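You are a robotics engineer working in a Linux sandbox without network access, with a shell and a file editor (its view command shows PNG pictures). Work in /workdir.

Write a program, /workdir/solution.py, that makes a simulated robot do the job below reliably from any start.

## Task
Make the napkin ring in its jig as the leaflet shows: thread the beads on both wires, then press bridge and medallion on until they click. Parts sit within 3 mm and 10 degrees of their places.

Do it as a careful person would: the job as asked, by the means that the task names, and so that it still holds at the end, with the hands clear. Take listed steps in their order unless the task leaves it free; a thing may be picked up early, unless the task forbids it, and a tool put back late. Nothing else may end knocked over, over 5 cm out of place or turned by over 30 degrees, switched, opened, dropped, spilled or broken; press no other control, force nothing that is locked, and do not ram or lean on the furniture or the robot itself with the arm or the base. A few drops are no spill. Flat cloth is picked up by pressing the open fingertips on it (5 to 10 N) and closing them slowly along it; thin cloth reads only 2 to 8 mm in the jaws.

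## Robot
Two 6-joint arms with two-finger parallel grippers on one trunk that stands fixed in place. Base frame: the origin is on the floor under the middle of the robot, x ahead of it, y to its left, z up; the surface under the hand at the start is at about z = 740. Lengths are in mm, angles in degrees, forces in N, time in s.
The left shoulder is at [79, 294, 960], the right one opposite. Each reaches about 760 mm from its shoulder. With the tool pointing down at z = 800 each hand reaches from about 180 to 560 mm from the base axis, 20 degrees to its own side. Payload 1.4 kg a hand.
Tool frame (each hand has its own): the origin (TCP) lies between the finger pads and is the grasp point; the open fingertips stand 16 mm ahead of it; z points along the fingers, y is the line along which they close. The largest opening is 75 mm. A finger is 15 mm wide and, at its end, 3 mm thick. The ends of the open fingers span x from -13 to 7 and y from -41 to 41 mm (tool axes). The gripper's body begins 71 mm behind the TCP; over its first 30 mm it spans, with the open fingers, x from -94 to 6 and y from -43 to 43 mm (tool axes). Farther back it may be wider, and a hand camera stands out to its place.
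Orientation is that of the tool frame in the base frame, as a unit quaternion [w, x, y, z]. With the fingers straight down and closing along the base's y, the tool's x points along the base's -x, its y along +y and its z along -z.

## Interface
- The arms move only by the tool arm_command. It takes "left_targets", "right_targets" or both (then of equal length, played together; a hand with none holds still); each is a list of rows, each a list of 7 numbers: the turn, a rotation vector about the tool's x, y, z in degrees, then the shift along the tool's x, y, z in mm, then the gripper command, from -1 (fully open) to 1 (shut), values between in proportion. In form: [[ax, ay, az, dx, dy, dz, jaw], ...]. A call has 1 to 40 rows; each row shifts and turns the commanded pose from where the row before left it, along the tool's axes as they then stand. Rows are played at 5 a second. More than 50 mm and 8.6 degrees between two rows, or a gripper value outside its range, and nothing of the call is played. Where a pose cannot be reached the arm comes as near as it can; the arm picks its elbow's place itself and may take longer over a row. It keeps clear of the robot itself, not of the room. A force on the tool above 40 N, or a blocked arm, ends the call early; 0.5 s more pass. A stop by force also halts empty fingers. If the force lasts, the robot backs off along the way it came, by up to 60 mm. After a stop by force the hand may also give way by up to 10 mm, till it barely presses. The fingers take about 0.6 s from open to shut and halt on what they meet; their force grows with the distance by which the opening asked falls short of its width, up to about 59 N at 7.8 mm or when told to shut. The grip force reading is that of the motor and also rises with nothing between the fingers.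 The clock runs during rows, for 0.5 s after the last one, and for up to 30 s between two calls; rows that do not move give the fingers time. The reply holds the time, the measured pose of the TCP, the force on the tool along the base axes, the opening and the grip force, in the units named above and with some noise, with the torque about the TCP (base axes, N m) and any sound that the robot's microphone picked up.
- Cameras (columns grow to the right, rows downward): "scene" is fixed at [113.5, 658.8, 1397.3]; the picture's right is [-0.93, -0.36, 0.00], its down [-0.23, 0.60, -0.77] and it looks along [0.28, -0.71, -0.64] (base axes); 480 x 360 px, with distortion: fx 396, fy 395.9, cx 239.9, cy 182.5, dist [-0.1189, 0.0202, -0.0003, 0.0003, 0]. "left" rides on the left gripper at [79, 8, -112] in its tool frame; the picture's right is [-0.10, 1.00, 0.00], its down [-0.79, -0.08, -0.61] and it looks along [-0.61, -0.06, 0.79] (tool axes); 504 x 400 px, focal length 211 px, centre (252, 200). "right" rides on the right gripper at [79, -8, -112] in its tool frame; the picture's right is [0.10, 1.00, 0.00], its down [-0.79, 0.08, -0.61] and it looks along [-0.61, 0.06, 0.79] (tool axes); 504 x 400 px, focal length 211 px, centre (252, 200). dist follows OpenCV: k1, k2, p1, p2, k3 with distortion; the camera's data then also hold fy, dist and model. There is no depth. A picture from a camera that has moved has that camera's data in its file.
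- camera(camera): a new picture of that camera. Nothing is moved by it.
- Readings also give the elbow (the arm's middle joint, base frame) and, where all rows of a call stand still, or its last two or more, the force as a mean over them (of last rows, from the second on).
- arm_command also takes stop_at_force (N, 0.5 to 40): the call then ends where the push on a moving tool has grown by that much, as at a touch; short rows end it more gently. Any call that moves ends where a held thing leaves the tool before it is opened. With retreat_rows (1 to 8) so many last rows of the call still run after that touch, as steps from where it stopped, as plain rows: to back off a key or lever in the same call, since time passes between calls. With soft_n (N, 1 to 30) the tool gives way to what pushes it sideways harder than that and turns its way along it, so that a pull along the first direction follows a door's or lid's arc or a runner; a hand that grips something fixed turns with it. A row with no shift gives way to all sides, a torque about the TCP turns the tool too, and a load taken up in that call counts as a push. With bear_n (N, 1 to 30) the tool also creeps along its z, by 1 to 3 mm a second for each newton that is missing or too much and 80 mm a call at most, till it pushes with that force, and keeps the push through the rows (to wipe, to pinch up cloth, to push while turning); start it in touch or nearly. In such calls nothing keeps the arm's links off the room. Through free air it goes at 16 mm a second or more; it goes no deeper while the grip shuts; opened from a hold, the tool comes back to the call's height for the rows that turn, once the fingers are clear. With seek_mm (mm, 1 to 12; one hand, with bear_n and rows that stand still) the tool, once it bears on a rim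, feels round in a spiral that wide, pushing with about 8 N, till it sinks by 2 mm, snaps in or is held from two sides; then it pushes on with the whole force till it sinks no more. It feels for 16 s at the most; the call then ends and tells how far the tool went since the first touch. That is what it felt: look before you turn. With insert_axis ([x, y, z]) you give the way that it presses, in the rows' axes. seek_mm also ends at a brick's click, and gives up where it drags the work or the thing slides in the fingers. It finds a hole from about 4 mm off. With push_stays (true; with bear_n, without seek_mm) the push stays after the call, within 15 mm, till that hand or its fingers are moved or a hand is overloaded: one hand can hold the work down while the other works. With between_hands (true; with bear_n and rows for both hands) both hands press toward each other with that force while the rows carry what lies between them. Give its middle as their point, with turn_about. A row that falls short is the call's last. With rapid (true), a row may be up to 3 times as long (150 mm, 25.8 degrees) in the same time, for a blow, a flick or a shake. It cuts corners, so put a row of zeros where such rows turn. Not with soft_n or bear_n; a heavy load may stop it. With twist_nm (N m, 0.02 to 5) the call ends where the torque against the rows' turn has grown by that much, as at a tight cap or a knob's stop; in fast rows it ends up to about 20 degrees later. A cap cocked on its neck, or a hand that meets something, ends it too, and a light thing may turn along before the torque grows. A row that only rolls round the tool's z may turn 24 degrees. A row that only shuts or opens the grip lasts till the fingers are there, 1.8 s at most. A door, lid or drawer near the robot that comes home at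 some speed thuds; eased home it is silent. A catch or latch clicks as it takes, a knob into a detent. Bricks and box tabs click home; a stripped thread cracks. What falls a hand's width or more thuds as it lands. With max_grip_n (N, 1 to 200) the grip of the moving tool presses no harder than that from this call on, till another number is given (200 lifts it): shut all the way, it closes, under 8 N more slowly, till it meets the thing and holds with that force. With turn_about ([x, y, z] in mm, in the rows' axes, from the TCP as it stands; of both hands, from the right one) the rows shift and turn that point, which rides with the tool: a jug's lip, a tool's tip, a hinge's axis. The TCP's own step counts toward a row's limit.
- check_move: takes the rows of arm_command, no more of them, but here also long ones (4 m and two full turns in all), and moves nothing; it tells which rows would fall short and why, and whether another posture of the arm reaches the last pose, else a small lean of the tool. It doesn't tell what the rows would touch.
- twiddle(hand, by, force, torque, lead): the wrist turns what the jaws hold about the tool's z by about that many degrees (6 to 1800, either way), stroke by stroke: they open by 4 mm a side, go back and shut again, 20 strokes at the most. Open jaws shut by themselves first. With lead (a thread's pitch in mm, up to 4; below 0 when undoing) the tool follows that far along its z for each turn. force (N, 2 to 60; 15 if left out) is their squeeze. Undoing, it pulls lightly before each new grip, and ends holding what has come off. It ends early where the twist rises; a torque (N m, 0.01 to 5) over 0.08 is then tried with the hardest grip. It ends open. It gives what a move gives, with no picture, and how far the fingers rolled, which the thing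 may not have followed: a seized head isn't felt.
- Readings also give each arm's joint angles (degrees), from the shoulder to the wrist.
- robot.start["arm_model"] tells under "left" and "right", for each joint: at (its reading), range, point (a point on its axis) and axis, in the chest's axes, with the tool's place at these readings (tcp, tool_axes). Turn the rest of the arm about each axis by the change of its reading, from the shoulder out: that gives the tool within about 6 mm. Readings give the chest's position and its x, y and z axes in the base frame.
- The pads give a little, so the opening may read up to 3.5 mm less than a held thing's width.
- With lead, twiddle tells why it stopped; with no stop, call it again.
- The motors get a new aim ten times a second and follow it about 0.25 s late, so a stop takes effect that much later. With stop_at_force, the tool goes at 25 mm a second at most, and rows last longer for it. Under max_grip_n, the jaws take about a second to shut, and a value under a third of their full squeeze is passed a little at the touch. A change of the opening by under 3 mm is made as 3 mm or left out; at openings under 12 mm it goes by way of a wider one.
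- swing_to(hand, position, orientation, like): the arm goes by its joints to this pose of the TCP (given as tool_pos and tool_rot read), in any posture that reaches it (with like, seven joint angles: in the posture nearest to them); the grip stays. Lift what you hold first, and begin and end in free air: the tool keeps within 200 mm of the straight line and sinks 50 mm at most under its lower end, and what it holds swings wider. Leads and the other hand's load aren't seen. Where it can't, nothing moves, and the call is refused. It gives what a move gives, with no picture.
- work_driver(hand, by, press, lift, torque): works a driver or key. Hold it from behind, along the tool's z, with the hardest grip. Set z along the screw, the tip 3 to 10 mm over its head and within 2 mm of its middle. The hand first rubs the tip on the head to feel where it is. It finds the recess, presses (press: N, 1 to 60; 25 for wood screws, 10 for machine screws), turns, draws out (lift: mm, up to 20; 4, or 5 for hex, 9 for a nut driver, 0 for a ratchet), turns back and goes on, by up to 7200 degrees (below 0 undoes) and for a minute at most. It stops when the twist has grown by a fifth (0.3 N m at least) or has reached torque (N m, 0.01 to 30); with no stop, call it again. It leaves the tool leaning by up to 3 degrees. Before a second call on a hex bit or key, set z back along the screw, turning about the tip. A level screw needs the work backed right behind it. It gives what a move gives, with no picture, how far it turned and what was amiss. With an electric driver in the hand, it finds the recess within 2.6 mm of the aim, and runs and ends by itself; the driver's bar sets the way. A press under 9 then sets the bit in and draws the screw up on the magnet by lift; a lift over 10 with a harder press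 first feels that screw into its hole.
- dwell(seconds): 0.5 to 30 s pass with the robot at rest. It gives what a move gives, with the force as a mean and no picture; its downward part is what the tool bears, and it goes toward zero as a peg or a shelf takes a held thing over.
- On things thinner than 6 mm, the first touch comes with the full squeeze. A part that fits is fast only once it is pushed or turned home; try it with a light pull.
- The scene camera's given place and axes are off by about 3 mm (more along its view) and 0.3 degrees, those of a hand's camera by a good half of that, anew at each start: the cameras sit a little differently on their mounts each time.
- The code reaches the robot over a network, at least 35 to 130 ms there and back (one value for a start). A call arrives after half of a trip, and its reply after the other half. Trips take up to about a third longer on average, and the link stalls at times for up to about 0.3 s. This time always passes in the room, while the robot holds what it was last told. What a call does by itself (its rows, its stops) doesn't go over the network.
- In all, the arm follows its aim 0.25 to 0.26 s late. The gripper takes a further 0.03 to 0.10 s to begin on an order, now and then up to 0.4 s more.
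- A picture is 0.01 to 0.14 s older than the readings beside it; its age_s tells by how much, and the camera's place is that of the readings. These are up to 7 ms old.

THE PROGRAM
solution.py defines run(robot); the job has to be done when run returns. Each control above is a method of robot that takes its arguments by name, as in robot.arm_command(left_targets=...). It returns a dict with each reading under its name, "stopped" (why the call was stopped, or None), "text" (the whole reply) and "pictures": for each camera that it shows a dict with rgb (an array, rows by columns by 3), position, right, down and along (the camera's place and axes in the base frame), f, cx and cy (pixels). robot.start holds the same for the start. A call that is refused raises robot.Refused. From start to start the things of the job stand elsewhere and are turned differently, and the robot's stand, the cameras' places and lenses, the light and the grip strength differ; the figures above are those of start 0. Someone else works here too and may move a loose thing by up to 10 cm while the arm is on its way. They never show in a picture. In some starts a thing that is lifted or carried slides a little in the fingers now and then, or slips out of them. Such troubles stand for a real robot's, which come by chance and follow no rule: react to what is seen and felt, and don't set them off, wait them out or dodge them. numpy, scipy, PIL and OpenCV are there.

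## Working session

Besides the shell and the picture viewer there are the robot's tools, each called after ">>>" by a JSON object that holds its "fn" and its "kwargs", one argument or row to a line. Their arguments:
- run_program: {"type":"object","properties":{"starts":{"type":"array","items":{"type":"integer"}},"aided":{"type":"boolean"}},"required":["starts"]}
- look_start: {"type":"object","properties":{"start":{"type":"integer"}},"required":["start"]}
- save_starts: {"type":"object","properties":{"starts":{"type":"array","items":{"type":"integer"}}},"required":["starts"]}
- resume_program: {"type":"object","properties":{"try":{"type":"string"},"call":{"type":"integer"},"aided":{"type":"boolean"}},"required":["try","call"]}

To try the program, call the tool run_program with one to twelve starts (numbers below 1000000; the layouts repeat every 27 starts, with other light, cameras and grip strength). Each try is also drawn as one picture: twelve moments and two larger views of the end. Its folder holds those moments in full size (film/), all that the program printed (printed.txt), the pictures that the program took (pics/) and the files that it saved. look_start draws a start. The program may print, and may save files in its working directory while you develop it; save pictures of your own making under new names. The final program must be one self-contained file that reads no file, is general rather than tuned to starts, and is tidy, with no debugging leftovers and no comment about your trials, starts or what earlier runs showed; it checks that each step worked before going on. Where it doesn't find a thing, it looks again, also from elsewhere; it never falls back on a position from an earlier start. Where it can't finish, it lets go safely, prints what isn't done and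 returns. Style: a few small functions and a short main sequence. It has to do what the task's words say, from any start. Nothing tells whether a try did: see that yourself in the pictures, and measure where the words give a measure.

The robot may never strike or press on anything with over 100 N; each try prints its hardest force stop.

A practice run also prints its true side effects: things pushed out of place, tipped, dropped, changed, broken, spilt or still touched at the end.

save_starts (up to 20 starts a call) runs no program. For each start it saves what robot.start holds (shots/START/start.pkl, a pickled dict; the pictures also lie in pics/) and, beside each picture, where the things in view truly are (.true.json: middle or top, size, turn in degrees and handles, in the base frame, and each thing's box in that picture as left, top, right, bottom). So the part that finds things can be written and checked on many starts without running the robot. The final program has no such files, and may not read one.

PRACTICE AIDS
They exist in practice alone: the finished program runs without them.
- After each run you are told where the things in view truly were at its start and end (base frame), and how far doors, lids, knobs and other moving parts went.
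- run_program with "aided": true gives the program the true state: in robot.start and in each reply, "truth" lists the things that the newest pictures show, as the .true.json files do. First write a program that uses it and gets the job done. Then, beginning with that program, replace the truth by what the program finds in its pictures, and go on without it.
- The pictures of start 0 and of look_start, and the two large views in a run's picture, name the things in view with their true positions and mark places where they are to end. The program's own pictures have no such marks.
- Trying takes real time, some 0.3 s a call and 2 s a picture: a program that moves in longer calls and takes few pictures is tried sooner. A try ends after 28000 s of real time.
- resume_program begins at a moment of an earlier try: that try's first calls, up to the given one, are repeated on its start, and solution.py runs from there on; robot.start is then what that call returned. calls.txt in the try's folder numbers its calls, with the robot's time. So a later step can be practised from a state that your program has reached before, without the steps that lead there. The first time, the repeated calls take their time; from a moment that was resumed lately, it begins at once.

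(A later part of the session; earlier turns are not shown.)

```bash
cd /workdir; cat src/50_arm.py src/60_plan.py src/70_bench.py
```

```text
# ---------------------------------------------------------------- moving and looking

class Arm:
    """One arm with its hand and camera. Both arms share the robot's latest reply."""

    def __init__(self, robot, side, latest):
        self.robot, self.side, self.latest = robot, side, latest
        self.sign = 1 if side == "left" else -1
        self.model = ArmModel(robot.start, side)
        self.body = np.r_[box_points(PALM, 13), box_points(WRIST_BOX, 20),
                          apply(self.model.mount, box_points(CAMERA_BOX, 13)),
                          np.linspace(self.model.mount[:3, 3], STALK_FOOT, 8)]
        self.asked_opening = FULL_OPENING
        self.aim, self.unloaded = np.eye(4), self.model

    def read(self, name):
        return self.latest[f"{self.side}_{name}"]

    @property
    def clicks(self):
        return self.latest["clicks"]

    @property
    def joints(self):
        return solve_joints(inv(ARM_FOOT[self.side]) @ tool_reading(self.latest, self.side))

    @property
    def tool(self):
        return self.model.tool(self.joints)

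    def listen(self, reply):
        self.latest["clicks"] += sum(str(reply.get("heard")).count(sound) for sound in ("snap", "click"))
        return reply

    def play(self, steps, **options):
        """Play rows of shift and turn; True unless the call was stopped."""
        jaw = 1 - 2 * self.asked_opening / FULL_OPENING
        rows = [[*map(float, step[3:]), *map(float, step[:3]), jaw] for step in steps]
        self.aim = functools.reduce(np.matmul, map(motion, steps), self.aim)
        for first in range(0, len(rows), 40):
            reply = self.robot.arm_command(**{self.side + "_targets": rows[first:first + 40]}, **options)
            self.latest.update(self.listen(reply))
            if reply["stopped"]:
                return False
        return True

    def steer(self, point, goal, drop):
        """Correct the tool's lean and its point's place, going down if that is over the goal; how much it lagged."""
        tool, spot = self.tool, apply(self.tool, point)
        step = step_of(goal @ inv(tool), spot)
        drop *= ramp(norm(step[:2]), 1.8, 0.7)
        step = 0.65 * step * (1, 1, 0, 1, 1, 1) - (0, 0, drop, 0, 0, 0)
        if not self.play([step_of(inv(tool) @ motion(step, spot) @ tool) / 2] * 2):
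            raise Trouble(f"the {self.side} arm was stopped over the ring")
        note('   steer', round(drop, 1), apply(self.tool, point), step[3:] / 0.65, self.read('ft_force'))
        return drop + apply(self.tool, point)[2] - spot[2]

    def before_load(self):
        """Note the state that ease goes back to."""
        self.aim, self.unloaded = self.tool, copy.deepcopy(self.model)

    def ease(self, goal):
        """Take the aim, which lies beyond the tool while it presses, back to the goal."""
        aims = [self.aim] + straight(self.aim, goal, 3, 1.5)
        self.play([step_of(inv(a) @ b) for a, b in zip(aims, aims[1:])])
        self.model = copy.deepcopy(self.unloaded)

    def follow(self, path, **options):
        """Go through a list of joint readings."""
        tools = [links(self.joints)[-1]]
        for joints in path:
            tools += straight(tools[-1], links(joints)[-1], 40, 8)
        return self.play([step_of(inv(a) @ b) for a, b in zip(tools, tools[1:])], **options)

    def line(self, goal, stride=15.0, **options):
        return self.follow(self.model.joints(np.array(straight(self.tool, goal, stride))), **options)

    def nudge(self, offset, **options):
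        """Shift the tool without turning it, in steps of 4 mm at most."""
        count = int(norm(offset) / 4) + 1
        return self.play([np.r_[offset @ self.tool[:3, :3] / count, 0, 0, 0]] * count, **options)

    def settle(self, point, target, tolerance=0.7, height_tolerance=1.5):
        """Correct for sag and friction till that point of the tool is at the target."""
        for _ in range(8):
            miss = target - apply(self.tool, point)
            if norm(miss[:2]) < tolerance and abs(miss[2]) < height_tolerance:
                break
            self.nudge(0.75 * miss)
        return target - apply(self.tool, point)

    def grip(self, opening, **options):
        self.asked_opening = float(opening)
        self.play(np.zeros((2, 6)), **options)

    def look(self):
        picture = Picture(self.listen(self.robot.camera(camera=self.side))["pictures"][self.side])
        opening = self.read("opening")
        if opening > FULL_OPENING - 2:
            self.model.learn_mount(picture, opening)
        picture.pose = self.model.mount
        for hull in hand_hulls(opening):
            picture.hide(hull, 1)
        picture.placed = self.model.learn(picture, self.joints)
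        picture.sort_colours()
        return picture


def straight(start, goal, stride, degrees=5):
    """Poses along the straight way to the goal, at most a stride and so many degrees apart."""
    step = step_of(goal @ inv(start), start[:3, 3])
    count = int(max(norm(step[:3]) / stride, norm(step[3:]) / degrees)) + 1
    return [motion(step * k / count, start[:3, 3]) @ start for k in range(1, count + 1)]
# ---------------------------------------------------------------- planning

BACK_OFF = 20.0
GAPS = [(14, 0), (8, 0), (10, 2.5), (10, -2.5), (10, 4), (10, -4)]  # beyond the part's width; how far off the middle


class Ground:
    """A map of heights, grown by several margins, to keep the hand clear of things."""
    HALF = 400

    def __init__(self, pieces, leaflet):
        x, y, _ = grid(*[np.arange(-self.HALF, self.HALF + 1.0)] * 2).transpose(2, 0, 1)
        heights = np.maximum(2.1 * (x - np.polyval(leaflet, y) + 4), 0).astype(np.float32)
        for piece in [corners(*box[:4], 0, box[4]) for box in [JIG, *BOARDS, *STUDS]] + pieces:
            hull = cv2.convexHull(np.round(piece[:, 1::-1] + self.HALF).astype(np.int32))
            heights = np.maximum(heights, cv2.fillConvexPoly(np.zeros_like(heights), hull, piece[:, 2].max()))
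        self.maps = {margin: cv2.dilate(heights, cv2.getStructuringElement(cv2.MORPH_ELLIPSE, (2 * margin + 1,) * 2))
                     for margin in (1, 4, 7, 14, 25)}

    def room(self, points, margin):
        """How high the lowest of the points stands over the ground."""
        i, j = np.clip(np.round(points[..., :2]).astype(int) + self.HALF, 0, 2 * self.HALF).T
        return (points[..., 2] - self.maps[margin][i, j].T).min(-1)

    def cost(self, arm, tool, *openings):
        """Infinite where the hand would touch something, else the more the nearer it comes."""
        tips = apply(tool, np.concatenate([finger_points(opening, -12, 16, 2.5) for opening in openings]))
        rest = apply(tool, np.r_[finger_points(max(openings), -72, -12, 9), arm.body])
        if self.room(tips, 1) < 0.4 or self.room(rest, 7) < 4:
            return np.inf
        return 1.5 * (self.room(tips, 4) < 0.4) + 0.3 * (self.room(tips, 7) < 0.4) + 1.0 * (self.room(rest, 14) < 12)

    def best(self, arm, tools, costs, limit, *openings):
        """The least cost below the limit among the tool poses, nearness included, and its index."""
        best, chosen = (np.inf, 0), np.flatnonzero(costs < limit)
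        tips = finger_points(max(openings), 16, 16, 20) @ tools[chosen, :3, :3].transpose(0, 2, 1)
        chosen = chosen[self.room(tips + tools[chosen, None, :3, 3], 1) > 0.4]
        for i in chosen[np.argsort(costs[chosen])]:
            if costs[i] >= best[0]:
                break
            best = min(best, (costs[i] + self.cost(arm, tools[i], *openings), i))
        return best


def strain(arm, tools):
    """How awkward poses are for the arm, also above and behind them; infinite out of reach."""
    total = np.where(tools[..., 1, 3] * arm.sign + 300 - abs(arm.model.true_foot()[1, 3]) > -170, 0, np.inf)
    for nearby in (shift(z=50) @ tools, tools @ shift(z=-BACK_OFF), tools):
        joints = arm.model.joints(nearby)
        room = np.minimum(joints - JOINT_LOW, JOINT_HIGH - joints)
        total = total + np.where(room.min(-1) < 0, np.inf, 0.7 * np.exp(-room.clip(0) / 9).sum(-1))
    return total + (joints[..., 4] / 70) ** 2 + (joints[..., 5] / 150) ** 2 + (joints[..., 0] / 120) ** 2


def spins(axis, degrees):
    return np.array([turn(axis, each) for each in degrees])


def grips(part):
    """Ways to hold the part: the tool's axes and the pad's place in its frame, the width held, a cost."""
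    if part.kind in BEADS:
        ways = [(np.eye(4), 2 * BEADS[part.kind][0], 0)]
    elif part.kind == "bridge":
        ways = [(turn("z", yaw), 9, 0) for yaw in (0, 180)]
        ways += [(shift(z=3.25) @ turn("x", roll + off), 15.5, abs(off) / 7) for roll in (90, -90) for off in (0, 7, -7)]
        ways += [(shift(x=x) @ turn("x", roll), 9, 2.5) for roll in (90, -90) for x in (-13, 13)]
    else:
        ways = [(shift(z=-2.5) @ turn("z", yaw), 56, 0) for yaw in range(0, 360, 10)]
    pitches = np.arange(-180, 180, 5)
    slants = (part.kind == "medallion") * ((pitches + 8) / 35) ** 2  # an upright hand presses best
    rows = [(frame @ spin, width, cost + slant) for frame, width, cost in ways
            for spin, slant in zip(spins("y", 180 + pitches), slants)]
    return [np.array(column) for column in zip(*rows)]


def pads():
    """Places on the fingertips, each with a gap to leave before closing; the nearer the edge, the dearer."""
    for x, z, (gap, y) in itertools.product((-3.5, -1, 1, 2.5), (7, 9, 10.2, 11.2, 12, 12.7, 13.4), GAPS):
        margin = min(FINGER_FRONT - x, 16 - z, (15 * (x + 7) + 13 * (16 - z)) / 19.85)
        yield 8 * np.exp(-margin / 1.5) + 20 / (gap - 2 * abs(y) + 1) - 4 / 3, shift(-x, 0, -z), gap, shift(y=y)


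PADS = list(pads())


def same_places(part):
    """Poses that the part may be taken to have, as it is round or lines up in the fingers, with costs."""
    if part.kind == "bridge":
        rolls = np.array([0, 8, -8, 16, -16, 24, -24])
        return part.pose @ spins("x", rolls), abs(rolls) / 3
    if part.kind == "medallion":
        return part.pose[None], np.zeros(1)
    if is_upright(part):
        return part.pose @ spins("z", range(0, 360, 10)), np.zeros(36)
    yaws = np.arange(-90, 90, 10)
    places = pose(part.middle) @ spins("z", yaws) @ pose(rotation=part.pose[:3, :3])
    return np.r_[places, places @ turn("z", 180)], np.tile(np.minimum((yaws / 15) ** 2, 8), 2)


def is_upright(part):
    return part.pose[2, 2] > 0.95


Plan = collections.namedtuple("Plan", "cost arm grip pick place width opening release", defaults=[None] * 7)


def plan_move(bench, part, goals, goal_costs, release_gap):
    """The best arm, grip and goal to bring the part to one of the goals; the cost is infinite if there is none."""
    ground, (places, place_costs) = bench.ground(part), same_places(part)
    frames, widths, grip_costs = grips(part)
    downward = (places[:, 2, :3] @ frames[:, :3, 2].T).min(0) < -0.5
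    options, tools = [], frames[downward, None] @ shift(z=-11)
    for arm in bench.arms:
        for k, picks, puts in zip(np.flatnonzero(downward), place_costs + strain(arm, places @ tools),
                                  goal_costs + strain(arm, goals @ tools)):
            base = grip_costs[k] + 0.3 * (arm is not bench.arm)
            if np.isfinite(picks.min() + puts.min()):
                options += [(base + cost, picks, puts, arm, frames[k] @ pad, widths[k], gap, aside)
                            for cost, pad, gap, aside in PADS]
    best = Plan(np.inf)
    for cost, picks, puts, arm, grip, width, gap, aside in sorted(options, key=lambda o: o[0] + o[1].min() + o[2].min()):
        if cost + picks.min() + puts.min() >= best.cost:
            break
        pick_cost, pick = ground.best(arm, places @ grip @ aside, picks, best.cost - cost - puts.min(), width, width + gap)
        if pick_cost == np.inf:
            continue
        put_cost, put = ground.best(arm, goals @ grip, puts, best.cost - cost - pick_cost, width, width + release_gap)
        cost += pick_cost + put_cost
        if cost < best.cost:
            best = Plan(cost, arm, grip, inv(part.pose) @ places[pick] @ grip @ aside, goals[put], width, width + gap,
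                        width + release_gap)
    return best
# ---------------------------------------------------------------- the bench

SURVEY = [((-130, 90, 160), -10, -5), ((-20, 30, 150), -75, 10), ((50, 110, 150), -10, 25)]  # for the left arm


class Bench:
    """Both arms, the loose parts as last seen and the ring as far as it is built."""

    def __init__(self, robot):
        latest = dict(robot.start, clicks=0)
        self.arms = [Arm(robot, side, latest) for side in ARM_FOOT]
        self.parts, self.built = [], []
        self.held = self.taken_at = None
        self.leaflet = np.array([0.0, 170.0])

    def ring_pieces(self):
        wires = [lathe([(2, WIRE_FOOT), (2, WIRE_TOP)], 8) + (0, y, 0) for y in WIRE_Y]
        frame = corners(-4.5, 4.5, -37, 37, JIG[4], WIRE_FOOT)
        return wires + [frame] + [piece for part in self.built for piece in part.placed_pieces()]

    def ground(self, without=None, ring=True):
        loose = [piece for part in self.parts if part is not without for piece in part.placed_pieces()]
        return Ground(loose + (self.ring_pieces() if ring else []), self.leaflet)

    def look(self):
        picture = self.arm.look()
        for piece in self.ring_pieces():
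            picture.hide(piece)
        return picture

    def look_from(self, tool):
        self.travel(tool)
        if self.arm.asked_opening < FULL_OPENING:
            self.arm.grip(FULL_OPENING)
        return self.look()

    def use(self, arm):
        if arm is not self.arm:
            self.park()
            self.arm = arm

    def park(self):
        arm = self.arm
        reading = shift(240, 30 * arm.sign, -10) @ pointing(0, 0)
        self.travel(arm.model.tool(solve_joints(reading)))

    def travel(self, goal):
        """Go by the joints, lifted over whatever stands in the way, and straight down at the end."""
        arm, ground = self.arm, self.ground(self.held)
        start, end = arm.joints, arm.model.joints(goal)
        count = max(int(abs(end - start).sum() / 14), len(straight(arm.tool, goal, 35, 7)))
        tools = np.array([arm.model.tool(joints) for joints in np.linspace(start, end, count + 1)])
        points = np.r_[finger_points(int(arm.asked_opening or self.arm.read('opening')), -72, 16, 9), arm.body]
        if self.held:
            points = np.r_[points, apply(self.held.pose, np.concatenate(self.held.pieces)[::3])]
        spots = points @ tools[:, :3, :3].transpose(0, 2, 1) + tools[:, None, :3, 3]
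        lifts = np.maximum(np.maximum(18 - ground.room(spots, 25), 50 - spots[..., 2].min(1)), 0)
        steps = np.arange(count + 1)
        lifts = (lifts - 12 * np.maximum(abs(steps - steps[:, None]) - 1, 0)).max(1)
        tools[:, 2, 3] += lifts
        path = straight(arm.tool, tools[0], 25) + [tools[0]] * int(lifts[0] > 15) + list(tools[1:])
        path += [tools[-1]] * int(lifts[-1] > 15) + straight(tools[-1], goal, 20)
        if not arm.follow(arm.model.joints(np.array(path))):
            raise Trouble(f"the {arm.side} arm was stopped on its way")
        if norm(arm.tool[:3, 3] - goal[:3, 3]) > 4:
            arm.line(goal, stop_at_force=15)
        if norm(arm.tool[:3, 3] - goal[:3, 3]) > 12:
            raise Trouble(f"the {arm.side} arm did not get to its place")

    def survey(self):
        """Look at the bench with both hands and list the loose parts."""
        pictures = []
        for arm in sorted(self.arms, key=lambda arm: arm is not self.arm):
            self.use(arm)
            pictures.append(self.find_jig())
            for (x, y, z), yaw, pitch in SURVEY:
                tools = np.array([shift(x, y * arm.sign, z) @ pointing(yaw * arm.sign, more) for more in range(pitch, 55, 5)])
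                pictures += [self.look_from(tool) for tool in tools[strain(arm, tools) < 3][:1]]
        self.leaflet = find_leaflet(pictures)
        self.parts = find_parts(pictures, self.leaflet)
        note('parts', [(p.kind, p.middle.round()) for p in self.parts], self.leaflet)

    def find_jig(self):
        arm = self.arm
        for x, y, yaw, pitch in [(370, 240, 20, 15), (330, 180, 0, 10), (400, 330, 35, 20)]:
            reading = shift(x, -y * arm.sign, -20) @ pointing(-yaw * arm.sign, pitch)
            picture = self.look_from(arm.model.tool(solve_joints(reading)))
            if picture.placed:
                return picture
        raise Trouble("the jig was not found")

    def view(self, target, yaws):
        """Pictures of a place from about those directions, counted from the arm's own."""
        arm, ground, pictures = self.arm, self.ground(), []
        ahead = heading(target - arm.model.true_foot()[:3, 3])
        for wish in yaws:
            ways = list(itertools.product((55, 75, 95, 115), range(-100, 101, 10), range(-10, 50, 5)))
            tools = np.array([shift(*target) @ shift(z=z) @ pointing(ahead + yaw, pitch) for z, yaw, pitch in ways])
            wishes = [z / 60 + abs(yaw - wish) / 15 + abs(pitch - 10) / 25 for z, yaw, pitch in ways]
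            cost, best = ground.best(arm, shift(z=-15) @ tools, strain(arm, tools) + wishes, np.inf, FULL_OPENING)
            if np.isfinite(cost):
                pictures.append(self.look_from(tools[best]))
        return pictures

    def inspect(self, kind):
        """The nearest-to-hand part of that kind, fitted to close views."""
        for _ in range(3):
            for part in [part for part in self.parts if part.kind == kind][:1]:
                self.use(min(self.arms, key=lambda arm: norm(arm.model.true_foot()[:2, 3] - part.middle[:2])
                             - 40 * (arm is self.arm)))
                views = self.view(part.middle, (-50, 50))
                if views and confirm(part, views):
                    if kind in BEADS and not is_upright(part):
                        views += self.view(part.middle, (100, 0, -100))
                        fit_any(part, views)
                    return part
            self.survey()
        raise Trouble(f"no {kind} was found")
```

```bash
cd /workdir; cat src/35_parts.py src/36_find.py src/40_model.py
```

```text
# ---------------------------------------------------------------- the parts

JAR = [(20.6, 0), (19, 2), (17.5, 2), (17, 7.5), (12, 7.5), (10.8, 8), (7.5, 13.5), (2.5, 16.5), (-2, 17),
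       (-8, 15.5), (-14, 12), (-17.5, 9), (-20.5, 9)]  # half the jar on the medallion, lid toward +x
PEG_MIDDLE = 8.2
FACE_RADIUS, MEDALLION_HEIGHT = 27.2, 12.0


def lathe(profile, count=48):
    turns = np.arange(count) * 2 * np.pi / count
    return np.concatenate([np.c_[r * np.cos(turns), r * np.sin(turns), np.full(count, z)] for r, z in profile])


def shapes(kind):
    """Convex pieces of a part. Its z is up as it is built in; the medallion's origin is in its face."""
    if kind in BEADS:
        radius, half = BEADS[kind]
        return [lathe([(np.sqrt(radius ** 2 - z ** 2), z) for z in np.linspace(-half, half, 11)])]
    if kind == "bridge":
        sleeve = lathe([(6, -5), (6, 5)])
        return [sleeve + (30, 0, 0), sleeve - (30, 0, 0), corners(-25, 25, -4.5, 4.5, -4.5, 4.5),
                lathe([(2, 4.5), (2, 11)], 12)]
    return [lathe([(28, 0), (28, -5)]), lathe([(7, -5), (7, -MEDALLION_HEIGHT)])]


class Part:
    def __init__(self, kind, place):
        self.kind, self.pose, self.pieces = kind, place, shapes(kind)

    @property
    def middle(self):
        return self.pose[:3, 3]

    def placed_pieces(self):
        return [apply(self.pose, piece) for piece in self.pieces]

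    def rest(self):
        """Lower or raise it onto the nearest level under its middle."""
        around = self.middle + lathe([(3, 0)], 8)
        drops = level_at(around[:, 0], around[:, 1]) - np.concatenate(self.placed_pieces())[:, 2].min()
        self.pose = shift(z=min(drops, key=abs)) @ self.pose


def outline(picture, pieces):
    """Points on the outline of convex pieces as the picture sees them, and its normals."""
    flats = [picture.project(piece).astype(np.float32) for piece in pieces]
    hulls = [cv2.convexHull(flat, returnPoints=False)[:, 0] for flat in flats]
    points, normals = [], []
    for k, (piece, flat, hull) in enumerate(zip(pieces, flats, hulls)):
        ring = np.r_[hull, hull[0]]
        run = np.r_[0, np.cumsum(norm(np.diff(flat[ring], axis=0), axis=1))]
        stops = np.linspace(0, run[-1], int(np.clip(run[-1] / 2.5, 8, 80)), endpoint=False)
        spots = np.column_stack([np.interp(stops, run, column) for column in piece[ring].T])
        pixels = picture.project(spots)
        across = unit(np.roll(pixels, -1, 0) - np.roll(pixels, 1, 0))[:, ::-1] * [1, -1]
        free = [all(cv2.pointPolygonTest(flats[j][hulls[j]], tuple(map(float, pixel)), True) < -1
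                    for j in range(len(pieces)) if j != k) for pixel in pixels + across]
        points.append(spots[free])
        normals.append(across[free])
    return np.concatenate(points), np.concatenate(normals)


def in_sight(picture, points):
    """Which points neither the hand, the ring, a board nor the jig hides."""
    way = points[:, None] + unit(picture.eye - points)[:, None] * np.arange(3, 30, 3)[:, None]
    return picture.shows(points) & (way[..., 2] + 1 > level_at(way[..., 0], way[..., 1])).all(1)


def match_outline(picture, part, reach):
    """The part's outline (in its own frame), the pixels found for it, the normals and their count."""
    face = part.kind == "medallion"
    points, across = outline(picture, [apply(part.pose, lathe([(FACE_RADIUS, 0)]))] if face else part.placed_pieces())
    seen = in_sight(picture, points)
    points, across = points[seen], across[seen]
    pixels = picture.project(points)
    strip = pixels[:, None] + across[:, None] * np.arange(-reach - 1.5, reach + 1.6, 0.5)[:, None]
    values = sample(np.minimum(picture.cool, 0.6) if face else picture.odd, strip)
    place, strength = peaks(values[:, :-6] + values[:, 1:-5] - values[:, 5:-1] - values[:, 6:])
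    good = strength > 0.25
    found = pixels + across * (0.5 * place - reach)[:, None]
    return apply(inv(part.pose), points[good]), found[good], across[good], len(points)


def fit_part(part, pictures, doubt, reaches=(6, 4, 2.5, 2)):
    """Move the part, within that doubt, till its outline matches; the share that does, per picture.

    Blur swells or shrinks an outline, so each picture has an unknown for that as well.
    """
    start, step = part.pose, np.zeros(6 + len(pictures))
    doubt = np.diag(np.square(doubt)) if np.ndim(doubt) == 1 else doubt
    prior = block_diag(inv(doubt), 4 * np.eye(len(pictures)))
    for reach in reaches:
        matches = [match_outline(picture, part, reach) for picture in pictures]
        swells = np.repeat(np.eye(len(pictures)), [len(match[0]) for match in matches], axis=0)
        for _ in range(3):
            terms = [picture.misses(apply(part.pose, points), found - across * swell, across, part.middle, max(reach, 5))
                     for picture, swell, (points, found, across, _) in zip(pictures, step[6:], matches)]
            miss, slopes, weights = (np.concatenate(column) for column in zip(*terms))
            slopes = np.c_[slopes, swells]
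            step = np.linalg.solve(prior + slopes.T * weights @ slopes, slopes.T * weights @ (miss + slopes @ step))
            part.pose = motion(step[:6], start[:3, 3]) @ start
    return np.array([np.sum(abs(term[0]) < 1) / max(match[3], 12) for term, match in zip(terms, matches)])


def hole_axis(bead, pictures):
    """The line through the bead whose ends look darkest against the rings round them."""
    tilts = [(0, 0)] + [(tilt, yaw) for tilt in range(8, 91, 8)
                        for yaw in np.linspace(0, 360, int(45 * np.sin(np.radians(tilt))), endpoint=False)]
    frames = np.array([(turn("z", yaw) @ turn("y", tilt))[:3, :3] for tilt, yaw in tilts])
    half = BEADS[bead.kind][1]
    marks = np.r_[lathe([(1.0, half - 0.5)], 6), lathe([(4.2, half)], 12)]
    scores = np.zeros(len(frames))
    for picture, end in itertools.product(pictures, (1, -1)):
        points = bead.middle + end * marks @ frames.transpose(0, 2, 1)
        facing = end * frames[:, :, 2] @ unit(picture.eye - bead.middle)
        tones = picture.at(picture.log.mean(2), points)
        darkness = np.percentile(tones[:, 6:], 25, axis=1) - tones[:, :6].mean(1)
        scores += np.clip(darkness, -0.3, 0.8) * ramp(facing, 0.15, 0.5) * picture.shows(points).all(1)
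    bead.scores = scores
    return frames[scores.argmax()]


def fit_bead(bead, pictures):
    for doubt in (4, 2):
        fit_part(bead, pictures, [doubt, doubt, 1.5, 0.01, 0.01, 0.01])
        bead.pose = pose(bead.middle, hole_axis(bead, pictures))
    if angle(bead.pose[:3, 2], UP) < 28:
        bead.pose = pose(bead.middle)
    bead.rest()
    return fit_part(bead, pictures, [2, 2, 0.3, 0.01, 0.01, 0.01], (3, 2))


def fit_bridge(bridge, pictures):
    """Try it on either side and upright; the peg tells which is right."""
    start, tries = pose(bridge.middle) @ turn("z", heading(bridge.pose[:, 0])), []
    for roll in (90, -90, 0):
        bridge.pose = start @ turn("x", roll)
        bridge.rest()
        shares = fit_part(bridge, pictures, [4, 4, 4, 1.5, 1.5, 5], (8, 6, 4, 2.5, 2))
        peg = apply(bridge.pose, [(0, 0, PEG_MIDDLE - 0.7), (0, 0, PEG_MIDDLE + 0.7)])
        votes = [0.0]
        for picture in pictures:
            bar = cv2.convexHull(picture.project(bridge.placed_pieces()[2]).astype(np.float32))
            if in_sight(picture, peg).all() and cv2.pointPolygonTest(bar, tuple(picture.project(peg[1])), True) < -1:
                votes.append(min(picture.at(picture.odd, peg).mean(), 0.5) - 0.27)
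        tries.append((sum(votes) / len(pictures) * 3 + shares.mean(), bridge.pose, shares))
    bridge.tries = [round(t[0], 2) for t in tries]
    bridge.pose = max(tries, key=lambda tried: tried[0])[1]
    if abs(bridge.pose[2, 0]) < 0.07:
        roll = 90 * round(np.degrees(np.arctan2(bridge.pose[2, 1], bridge.pose[2, 2])) / 90)
        bridge.pose = pose(bridge.middle) @ turn("z", heading(bridge.pose[:, 0])) @ turn("x", roll)
        bridge.rest()
    return fit_part(bridge, pictures, [2, 2, 0.1, 0.1, 0.1, 2], (3, 2))


def jar_turn(medallion, pictures):
    """By how much the jar is turned on the medallion's face, and how well it matches."""
    radii, turns = np.arange(9.0, 24.0), np.radians(np.arange(360))
    spots = np.dstack([np.outer(radii, np.cos(turns)), np.outer(radii, np.sin(turns)), np.zeros((len(radii), 360))])
    jar = np.float32(JAR + [(x, -y) for x, y in JAR[::-1]])
    pattern = np.array([[cv2.pointPolygonTest(jar, (x, y), True) for x, y, _ in ring] for ring in spots])
    pattern = np.clip(pattern, -1, 1) * (pattern < 3.5)
    points = apply(medallion.pose, spots)
    seen = np.array([picture.shows(points) for picture in pictures])
    dark = np.sum([-picture.at(picture.red, points) for picture in pictures] * seen, 0) / np.maximum(seen.sum(0), 1)
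    pattern, dark = (values - values.mean(1, keepdims=True) for values in (pattern, dark))
    scores = np.fft.irfft(np.fft.rfft(dark) * np.fft.rfft(pattern).conj()).sum(0) / (norm(dark) * norm(pattern) + 1e-9)
    return int(scores.argmax()), scores.max()


def fit_medallion(medallion, pictures):
    """Try it flat and leaning to all sides, then find the jar's direction."""
    start, tries = medallion.middle, []
    for tilt, yaw in [(0, 0)] + [(25, yaw) for yaw in range(0, 360, 60)]:
        medallion.pose = pose(start) @ turn("z", yaw) @ turn("y", tilt)
        shares = fit_part(medallion, pictures, [8, 8, 8, 15, 15, 15], (16, 12, 8, 5, 3, 2))
        turned, match = jar_turn(medallion, pictures)
        tries.append((shares.mean() + match, medallion.pose @ turn("z", turned), shares * (match > 0.4)))
        medallion.match = match
        if shares.min() > 0.8 and match > 0.6:
            break
    _, medallion.pose, shares = max(tries, key=lambda tried: tried[0])
    if angle(medallion.pose[:3, 2], UP) < 4:
        medallion.pose = pose(medallion.middle) @ turn("z", heading(medallion.pose[:, 0]))
        if medallion.middle[2] < level_at(*medallion.middle[:2]) + MEDALLION_HEIGHT + 2.5:
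            medallion.rest()
        fit_part(medallion, pictures, [2, 2, 0.3, 0.01, 0.01, 0.01], (3, 2))
    return shares


def fit_any(part, pictures):
    return {"bridge": fit_bridge, "medallion": fit_medallion}.get(part.kind, fit_bead)(part, pictures)
# ---------------------------------------------------------------- finding the parts

CELL = 1.5
SEARCH = {  # how many places to try, the least score, the room that one takes
    "medallion": (4, 0.28, 33), "bridge": (3, 0.35, 11), "green": (2, 0.4, 14),
    "blue": (3, 0.45, 14), "gold": (3, 0.35, 13), "white": (5, 0.58, 14)}


def plan_view(pictures, plane, height):
    """For each colour, the share of the pictures in which it shows at that height over the plane."""
    points = plane + (0, 0, height)
    weights = np.array([picture.shows(points) * (norm(points - picture.eye, axis=2) + 100) ** -2.0 * 1e5
                        for picture in pictures])
    return {colour: (np.sum(weights * [picture.at(picture.like[colour], points) for picture in pictures], 0)
                     / (weights.sum(0) + 0.1)).astype(np.float32) for colour in BEADS}


def contrast(image, length, width, gap, yaw=0.0):
    """The mean over a bar with round ends, less the mean over a band round it."""
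    steps = np.arange(-int((length / 2 + gap + 5) / CELL), int((length / 2 + gap + 5) / CELL) + 1) * CELL
    spots = apply(turn("z", -yaw), grid(steps, steps))
    away = np.hypot(np.maximum(abs(spots[..., 0]) - (length - width) / 2, 0), spots[..., 1]) - width / 2
    inner, band = away < 0, (away > gap) & (away < gap + 5)
    return cv2.filter2D(image, -1, inner / inner.sum() - band / band.sum())


def score_maps(pictures, plane, level):
    """How much each place looks like each kind of part, and the yaw of a bridge there."""
    scores, yaws = {kind: np.zeros(level.shape) for kind in SEARCH}, np.zeros(level.shape)
    for height in np.unique(level):
        here, like = level == height, plan_view(pictures, plane, height + 7)
        for lift in (12, 19):
            face = plan_view(pictures, plane, height + lift)
            disc = contrast(face["white"] + face["blue"] + 0.7 * face["gold"], 44, 44, 13)
            scores["medallion"] = np.maximum(scores["medallion"], disc * here)
        for yaw in range(0, 180, 6):
            bar = contrast(like["gold"] + 0.4 * like["white"], 66, 7, 7, yaw)
            better = here & (bar > scores["bridge"])
            scores["bridge"][better], yaws[better] = bar[better], yaw
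        for colour in BEADS:
            scores[colour][here] = contrast(like[colour], 12, 12, 8)[here]
    return scores, yaws


def find_parts(pictures, leaflet, middle=(-10, 0), reach=(220, 290)):
    """The parts that the pictures show in that area, roughly placed, the clearest of a kind first."""
    plane = grid(*(np.arange(m - r, m + r, CELL) for m, r in zip(middle, reach)))
    x, y = plane[..., 0], plane[..., 1]
    level = level_at(x, y)
    scores, yaws = score_maps(pictures, plane, level)
    parts, free = [], (x > TABLE_FRONT) & (x < np.polyval(leaflet, y) - 12)
    for kind, (tries, least, radius) in SEARCH.items():
        for _ in range(tries):
            best = np.unravel_index((scores[kind] * free).argmax(), level.shape)
            if not free[best] or scores[kind][best] < least:
                break
            part = Part(kind, pose(plane[best] + (level[best] + 7) * UP) @ turn("z", yaws[best] * (kind == "bridge")))
            part.rest()
            part.score = scores[kind][best]
            if kind not in BEADS and not confirm(part, pictures):
                scores[kind][norm(plane - plane[best], axis=2) < 25] = 0
                continue
            parts.append(part)
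            spots = apply(turn("z", -heading(part.pose[:, 0])), plane - part.middle)
            away = np.hypot(np.maximum(abs(spots[..., 0]) - 30 * (kind == "bridge"), 0), spots[..., 1])
            free &= away > radius + 10 * (level != level[best])
            if kind not in BEADS:
                break
    return parts


def confirm(part, pictures):
    """Fit the part to the nearest pictures that show it; True if most of them agree."""
    views = sorted((picture for picture in pictures if picture.shows(part.middle)),
                   key=lambda picture: norm(picture.eye - part.middle))[:4]
    return len(views) > 0 and np.median(fit_any(part, views)) > 0.5


def find_leaflet(pictures):
    """The leaflet's foot as a line x = a y + b; it is the wide white thing behind the jig."""
    xs, ys = np.arange(110, 330, CELL), np.arange(-200, 240, CELL)
    white = cv2.blur(plan_view(pictures, grid(xs, ys), 0)["white"], (41, 3)) > 0.7
    white = cv2.morphologyEx(white.astype(np.uint8), cv2.MORPH_OPEN, np.ones((3, 61)))
    columns = np.flatnonzero(white.any(0))
    if len(columns) < 60:
        return np.array([0.0, 170.0])
    foot, across = xs[white.argmax(0)[columns]], ys[columns]
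    slope = np.median((foot[40:] - foot[:-40]) / (across[40:] - across[:-40]))
    return np.array([slope, np.median(foot - slope * across)])
# ---------------------------------------------------------------- what each arm knows of itself

ARM_FOOT = {"left": shift(60, 300, 960), "right": shift(60, -300, 960)}
WORK_MIDDLE = shift(520, 0, TABLE_Z)
JOINT_DOUBT = [1.2, 1.2, 1.2, 2.5, 2.5, 2.5]
FOOT_DOUBT = [60, 80, 10, 0.5, 0.5, 1.5]
PLAY_DOUBT = [0.9, 0.9, 0.6, 0.15, 0.15, 0.15]
BEND_DOUBT = [2.0, 2.0, 3.0, 0.8, 0.8, 0.5]
MOUNT_DOUBT = [1.7, 1.7, 1.7, 0.2, 0.2, 0.2]


def tool_reading(reply, side):
    w, x, y, z = reply[side + "_tool_rot"]
    return pose(reply[side + "_tool_pos"], Rotation.from_quat([x, y, z, w]).as_matrix())


class ArmModel:
    """A Kalman filter for the errors of the joints, of the foot's pose and for the play."""

    def __init__(self, start, side):
        shot = start["pictures"][side]
        axes = Rotation.from_matrix(np.column_stack([shot["right"], shot["down"], shot["along"]]))
        self.mount = inv(tool_reading(start, side)) @ pose(shot["position"], axes.as_matrix())
        self.mount_spread = np.diag(np.square(MOUNT_DOUBT))
        self.foot = inv(WORK_MIDDLE) @ ARM_FOOT[side]
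        self.errors = np.zeros(18)
        self.spread = np.diag(np.square(JOINT_DOUBT + FOOT_DOUBT + PLAY_DOUBT))
        self.last_joints = None

    def true_foot(self):
        return motion(self.errors[6:12]) @ self.foot

    def tool(self, joints, change=0.0):
        """Where the tool truly is when the joints read so."""
        errors = self.errors + change
        tool = motion(errors[6:12]) @ self.foot @ links(joints + errors[:6])[-1]
        return motion(errors[12:], tool[:3, 3]) @ tool

    def joints(self, tool):
        """What the joints read when the tool, or each of many, is truly there."""
        tool, play = tool.copy(), motion(-self.errors[12:])
        tool[..., :3, :3] = play[:3, :3] @ tool[..., :3, :3]
        tool[..., :3, 3] += play[:3, 3]
        return solve_joints(inv(self.true_foot()) @ tool) - self.errors[:6]

    def doubt_more(self):
        """A load bends the arm in ways that the joints do not show."""
        self.spread[12:, 12:] += np.diag(np.square(BEND_DOUBT))

    def learn_mount(self, picture, opening):
        share, _, left = fit_camera(picture, self.mount, lambda eye: finger_edges(opening),
                                    self.mount_spread, (5, 3, 2))
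        if share > 0.6:
            self.mount, self.mount_spread = picture.pose, left + np.eye(6) * 1e-4

    def learn(self, picture, joints):
        """Set the picture's pose; True if the jig showed well enough to learn from it."""
        known = self.last_joints is not None
        if known:
            keep = np.r_[np.ones(12), np.full(6, np.exp(-norm(joints - self.last_joints) / 25))]
            self.errors, self.spread = self.errors * keep, self.spread * np.outer(keep, keep)
            self.spread[12:, 12:] += np.diag(np.square(PLAY_DOUBT) * (1 - keep[12:] ** 2) + 1e-3)
            self.last_joints = joints
        picture.pose = start = self.tool(joints) @ self.mount

        def step_by(change):
            return step_of(self.tool(joints, change) @ self.mount @ inv(start), start[:3, 3])

        slopes = np.transpose([step_by(change * 0.01) / 0.01 for change in np.eye(18)])
        spread = slopes @ self.spread @ slopes.T
        guesses = [np.zeros(6)] if known else jig_guesses(picture)
        fits = [fit_camera(picture, start, jig_edges, spread, reaches, guess)
                for guess in guesses for reaches in ((14, 10, 7, 5, 3, 2), (5, 3, 2))]
        share, step, left = max(fits, key=lambda fit: fit[0])
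        self.share = share
        if share < 0.55:
            picture.pose = start
            return False
        gain, change = self.spread @ slopes.T @ inv(spread), np.zeros(18)
        for _ in range(3):
            change += gain @ (step - step_by(change))
        self.errors, self.spread = self.errors + change, self.spread - gain @ (spread - left) @ gain.T
        self.last_joints, picture.pose = joints, self.tool(joints) @ self.mount
        return True
```

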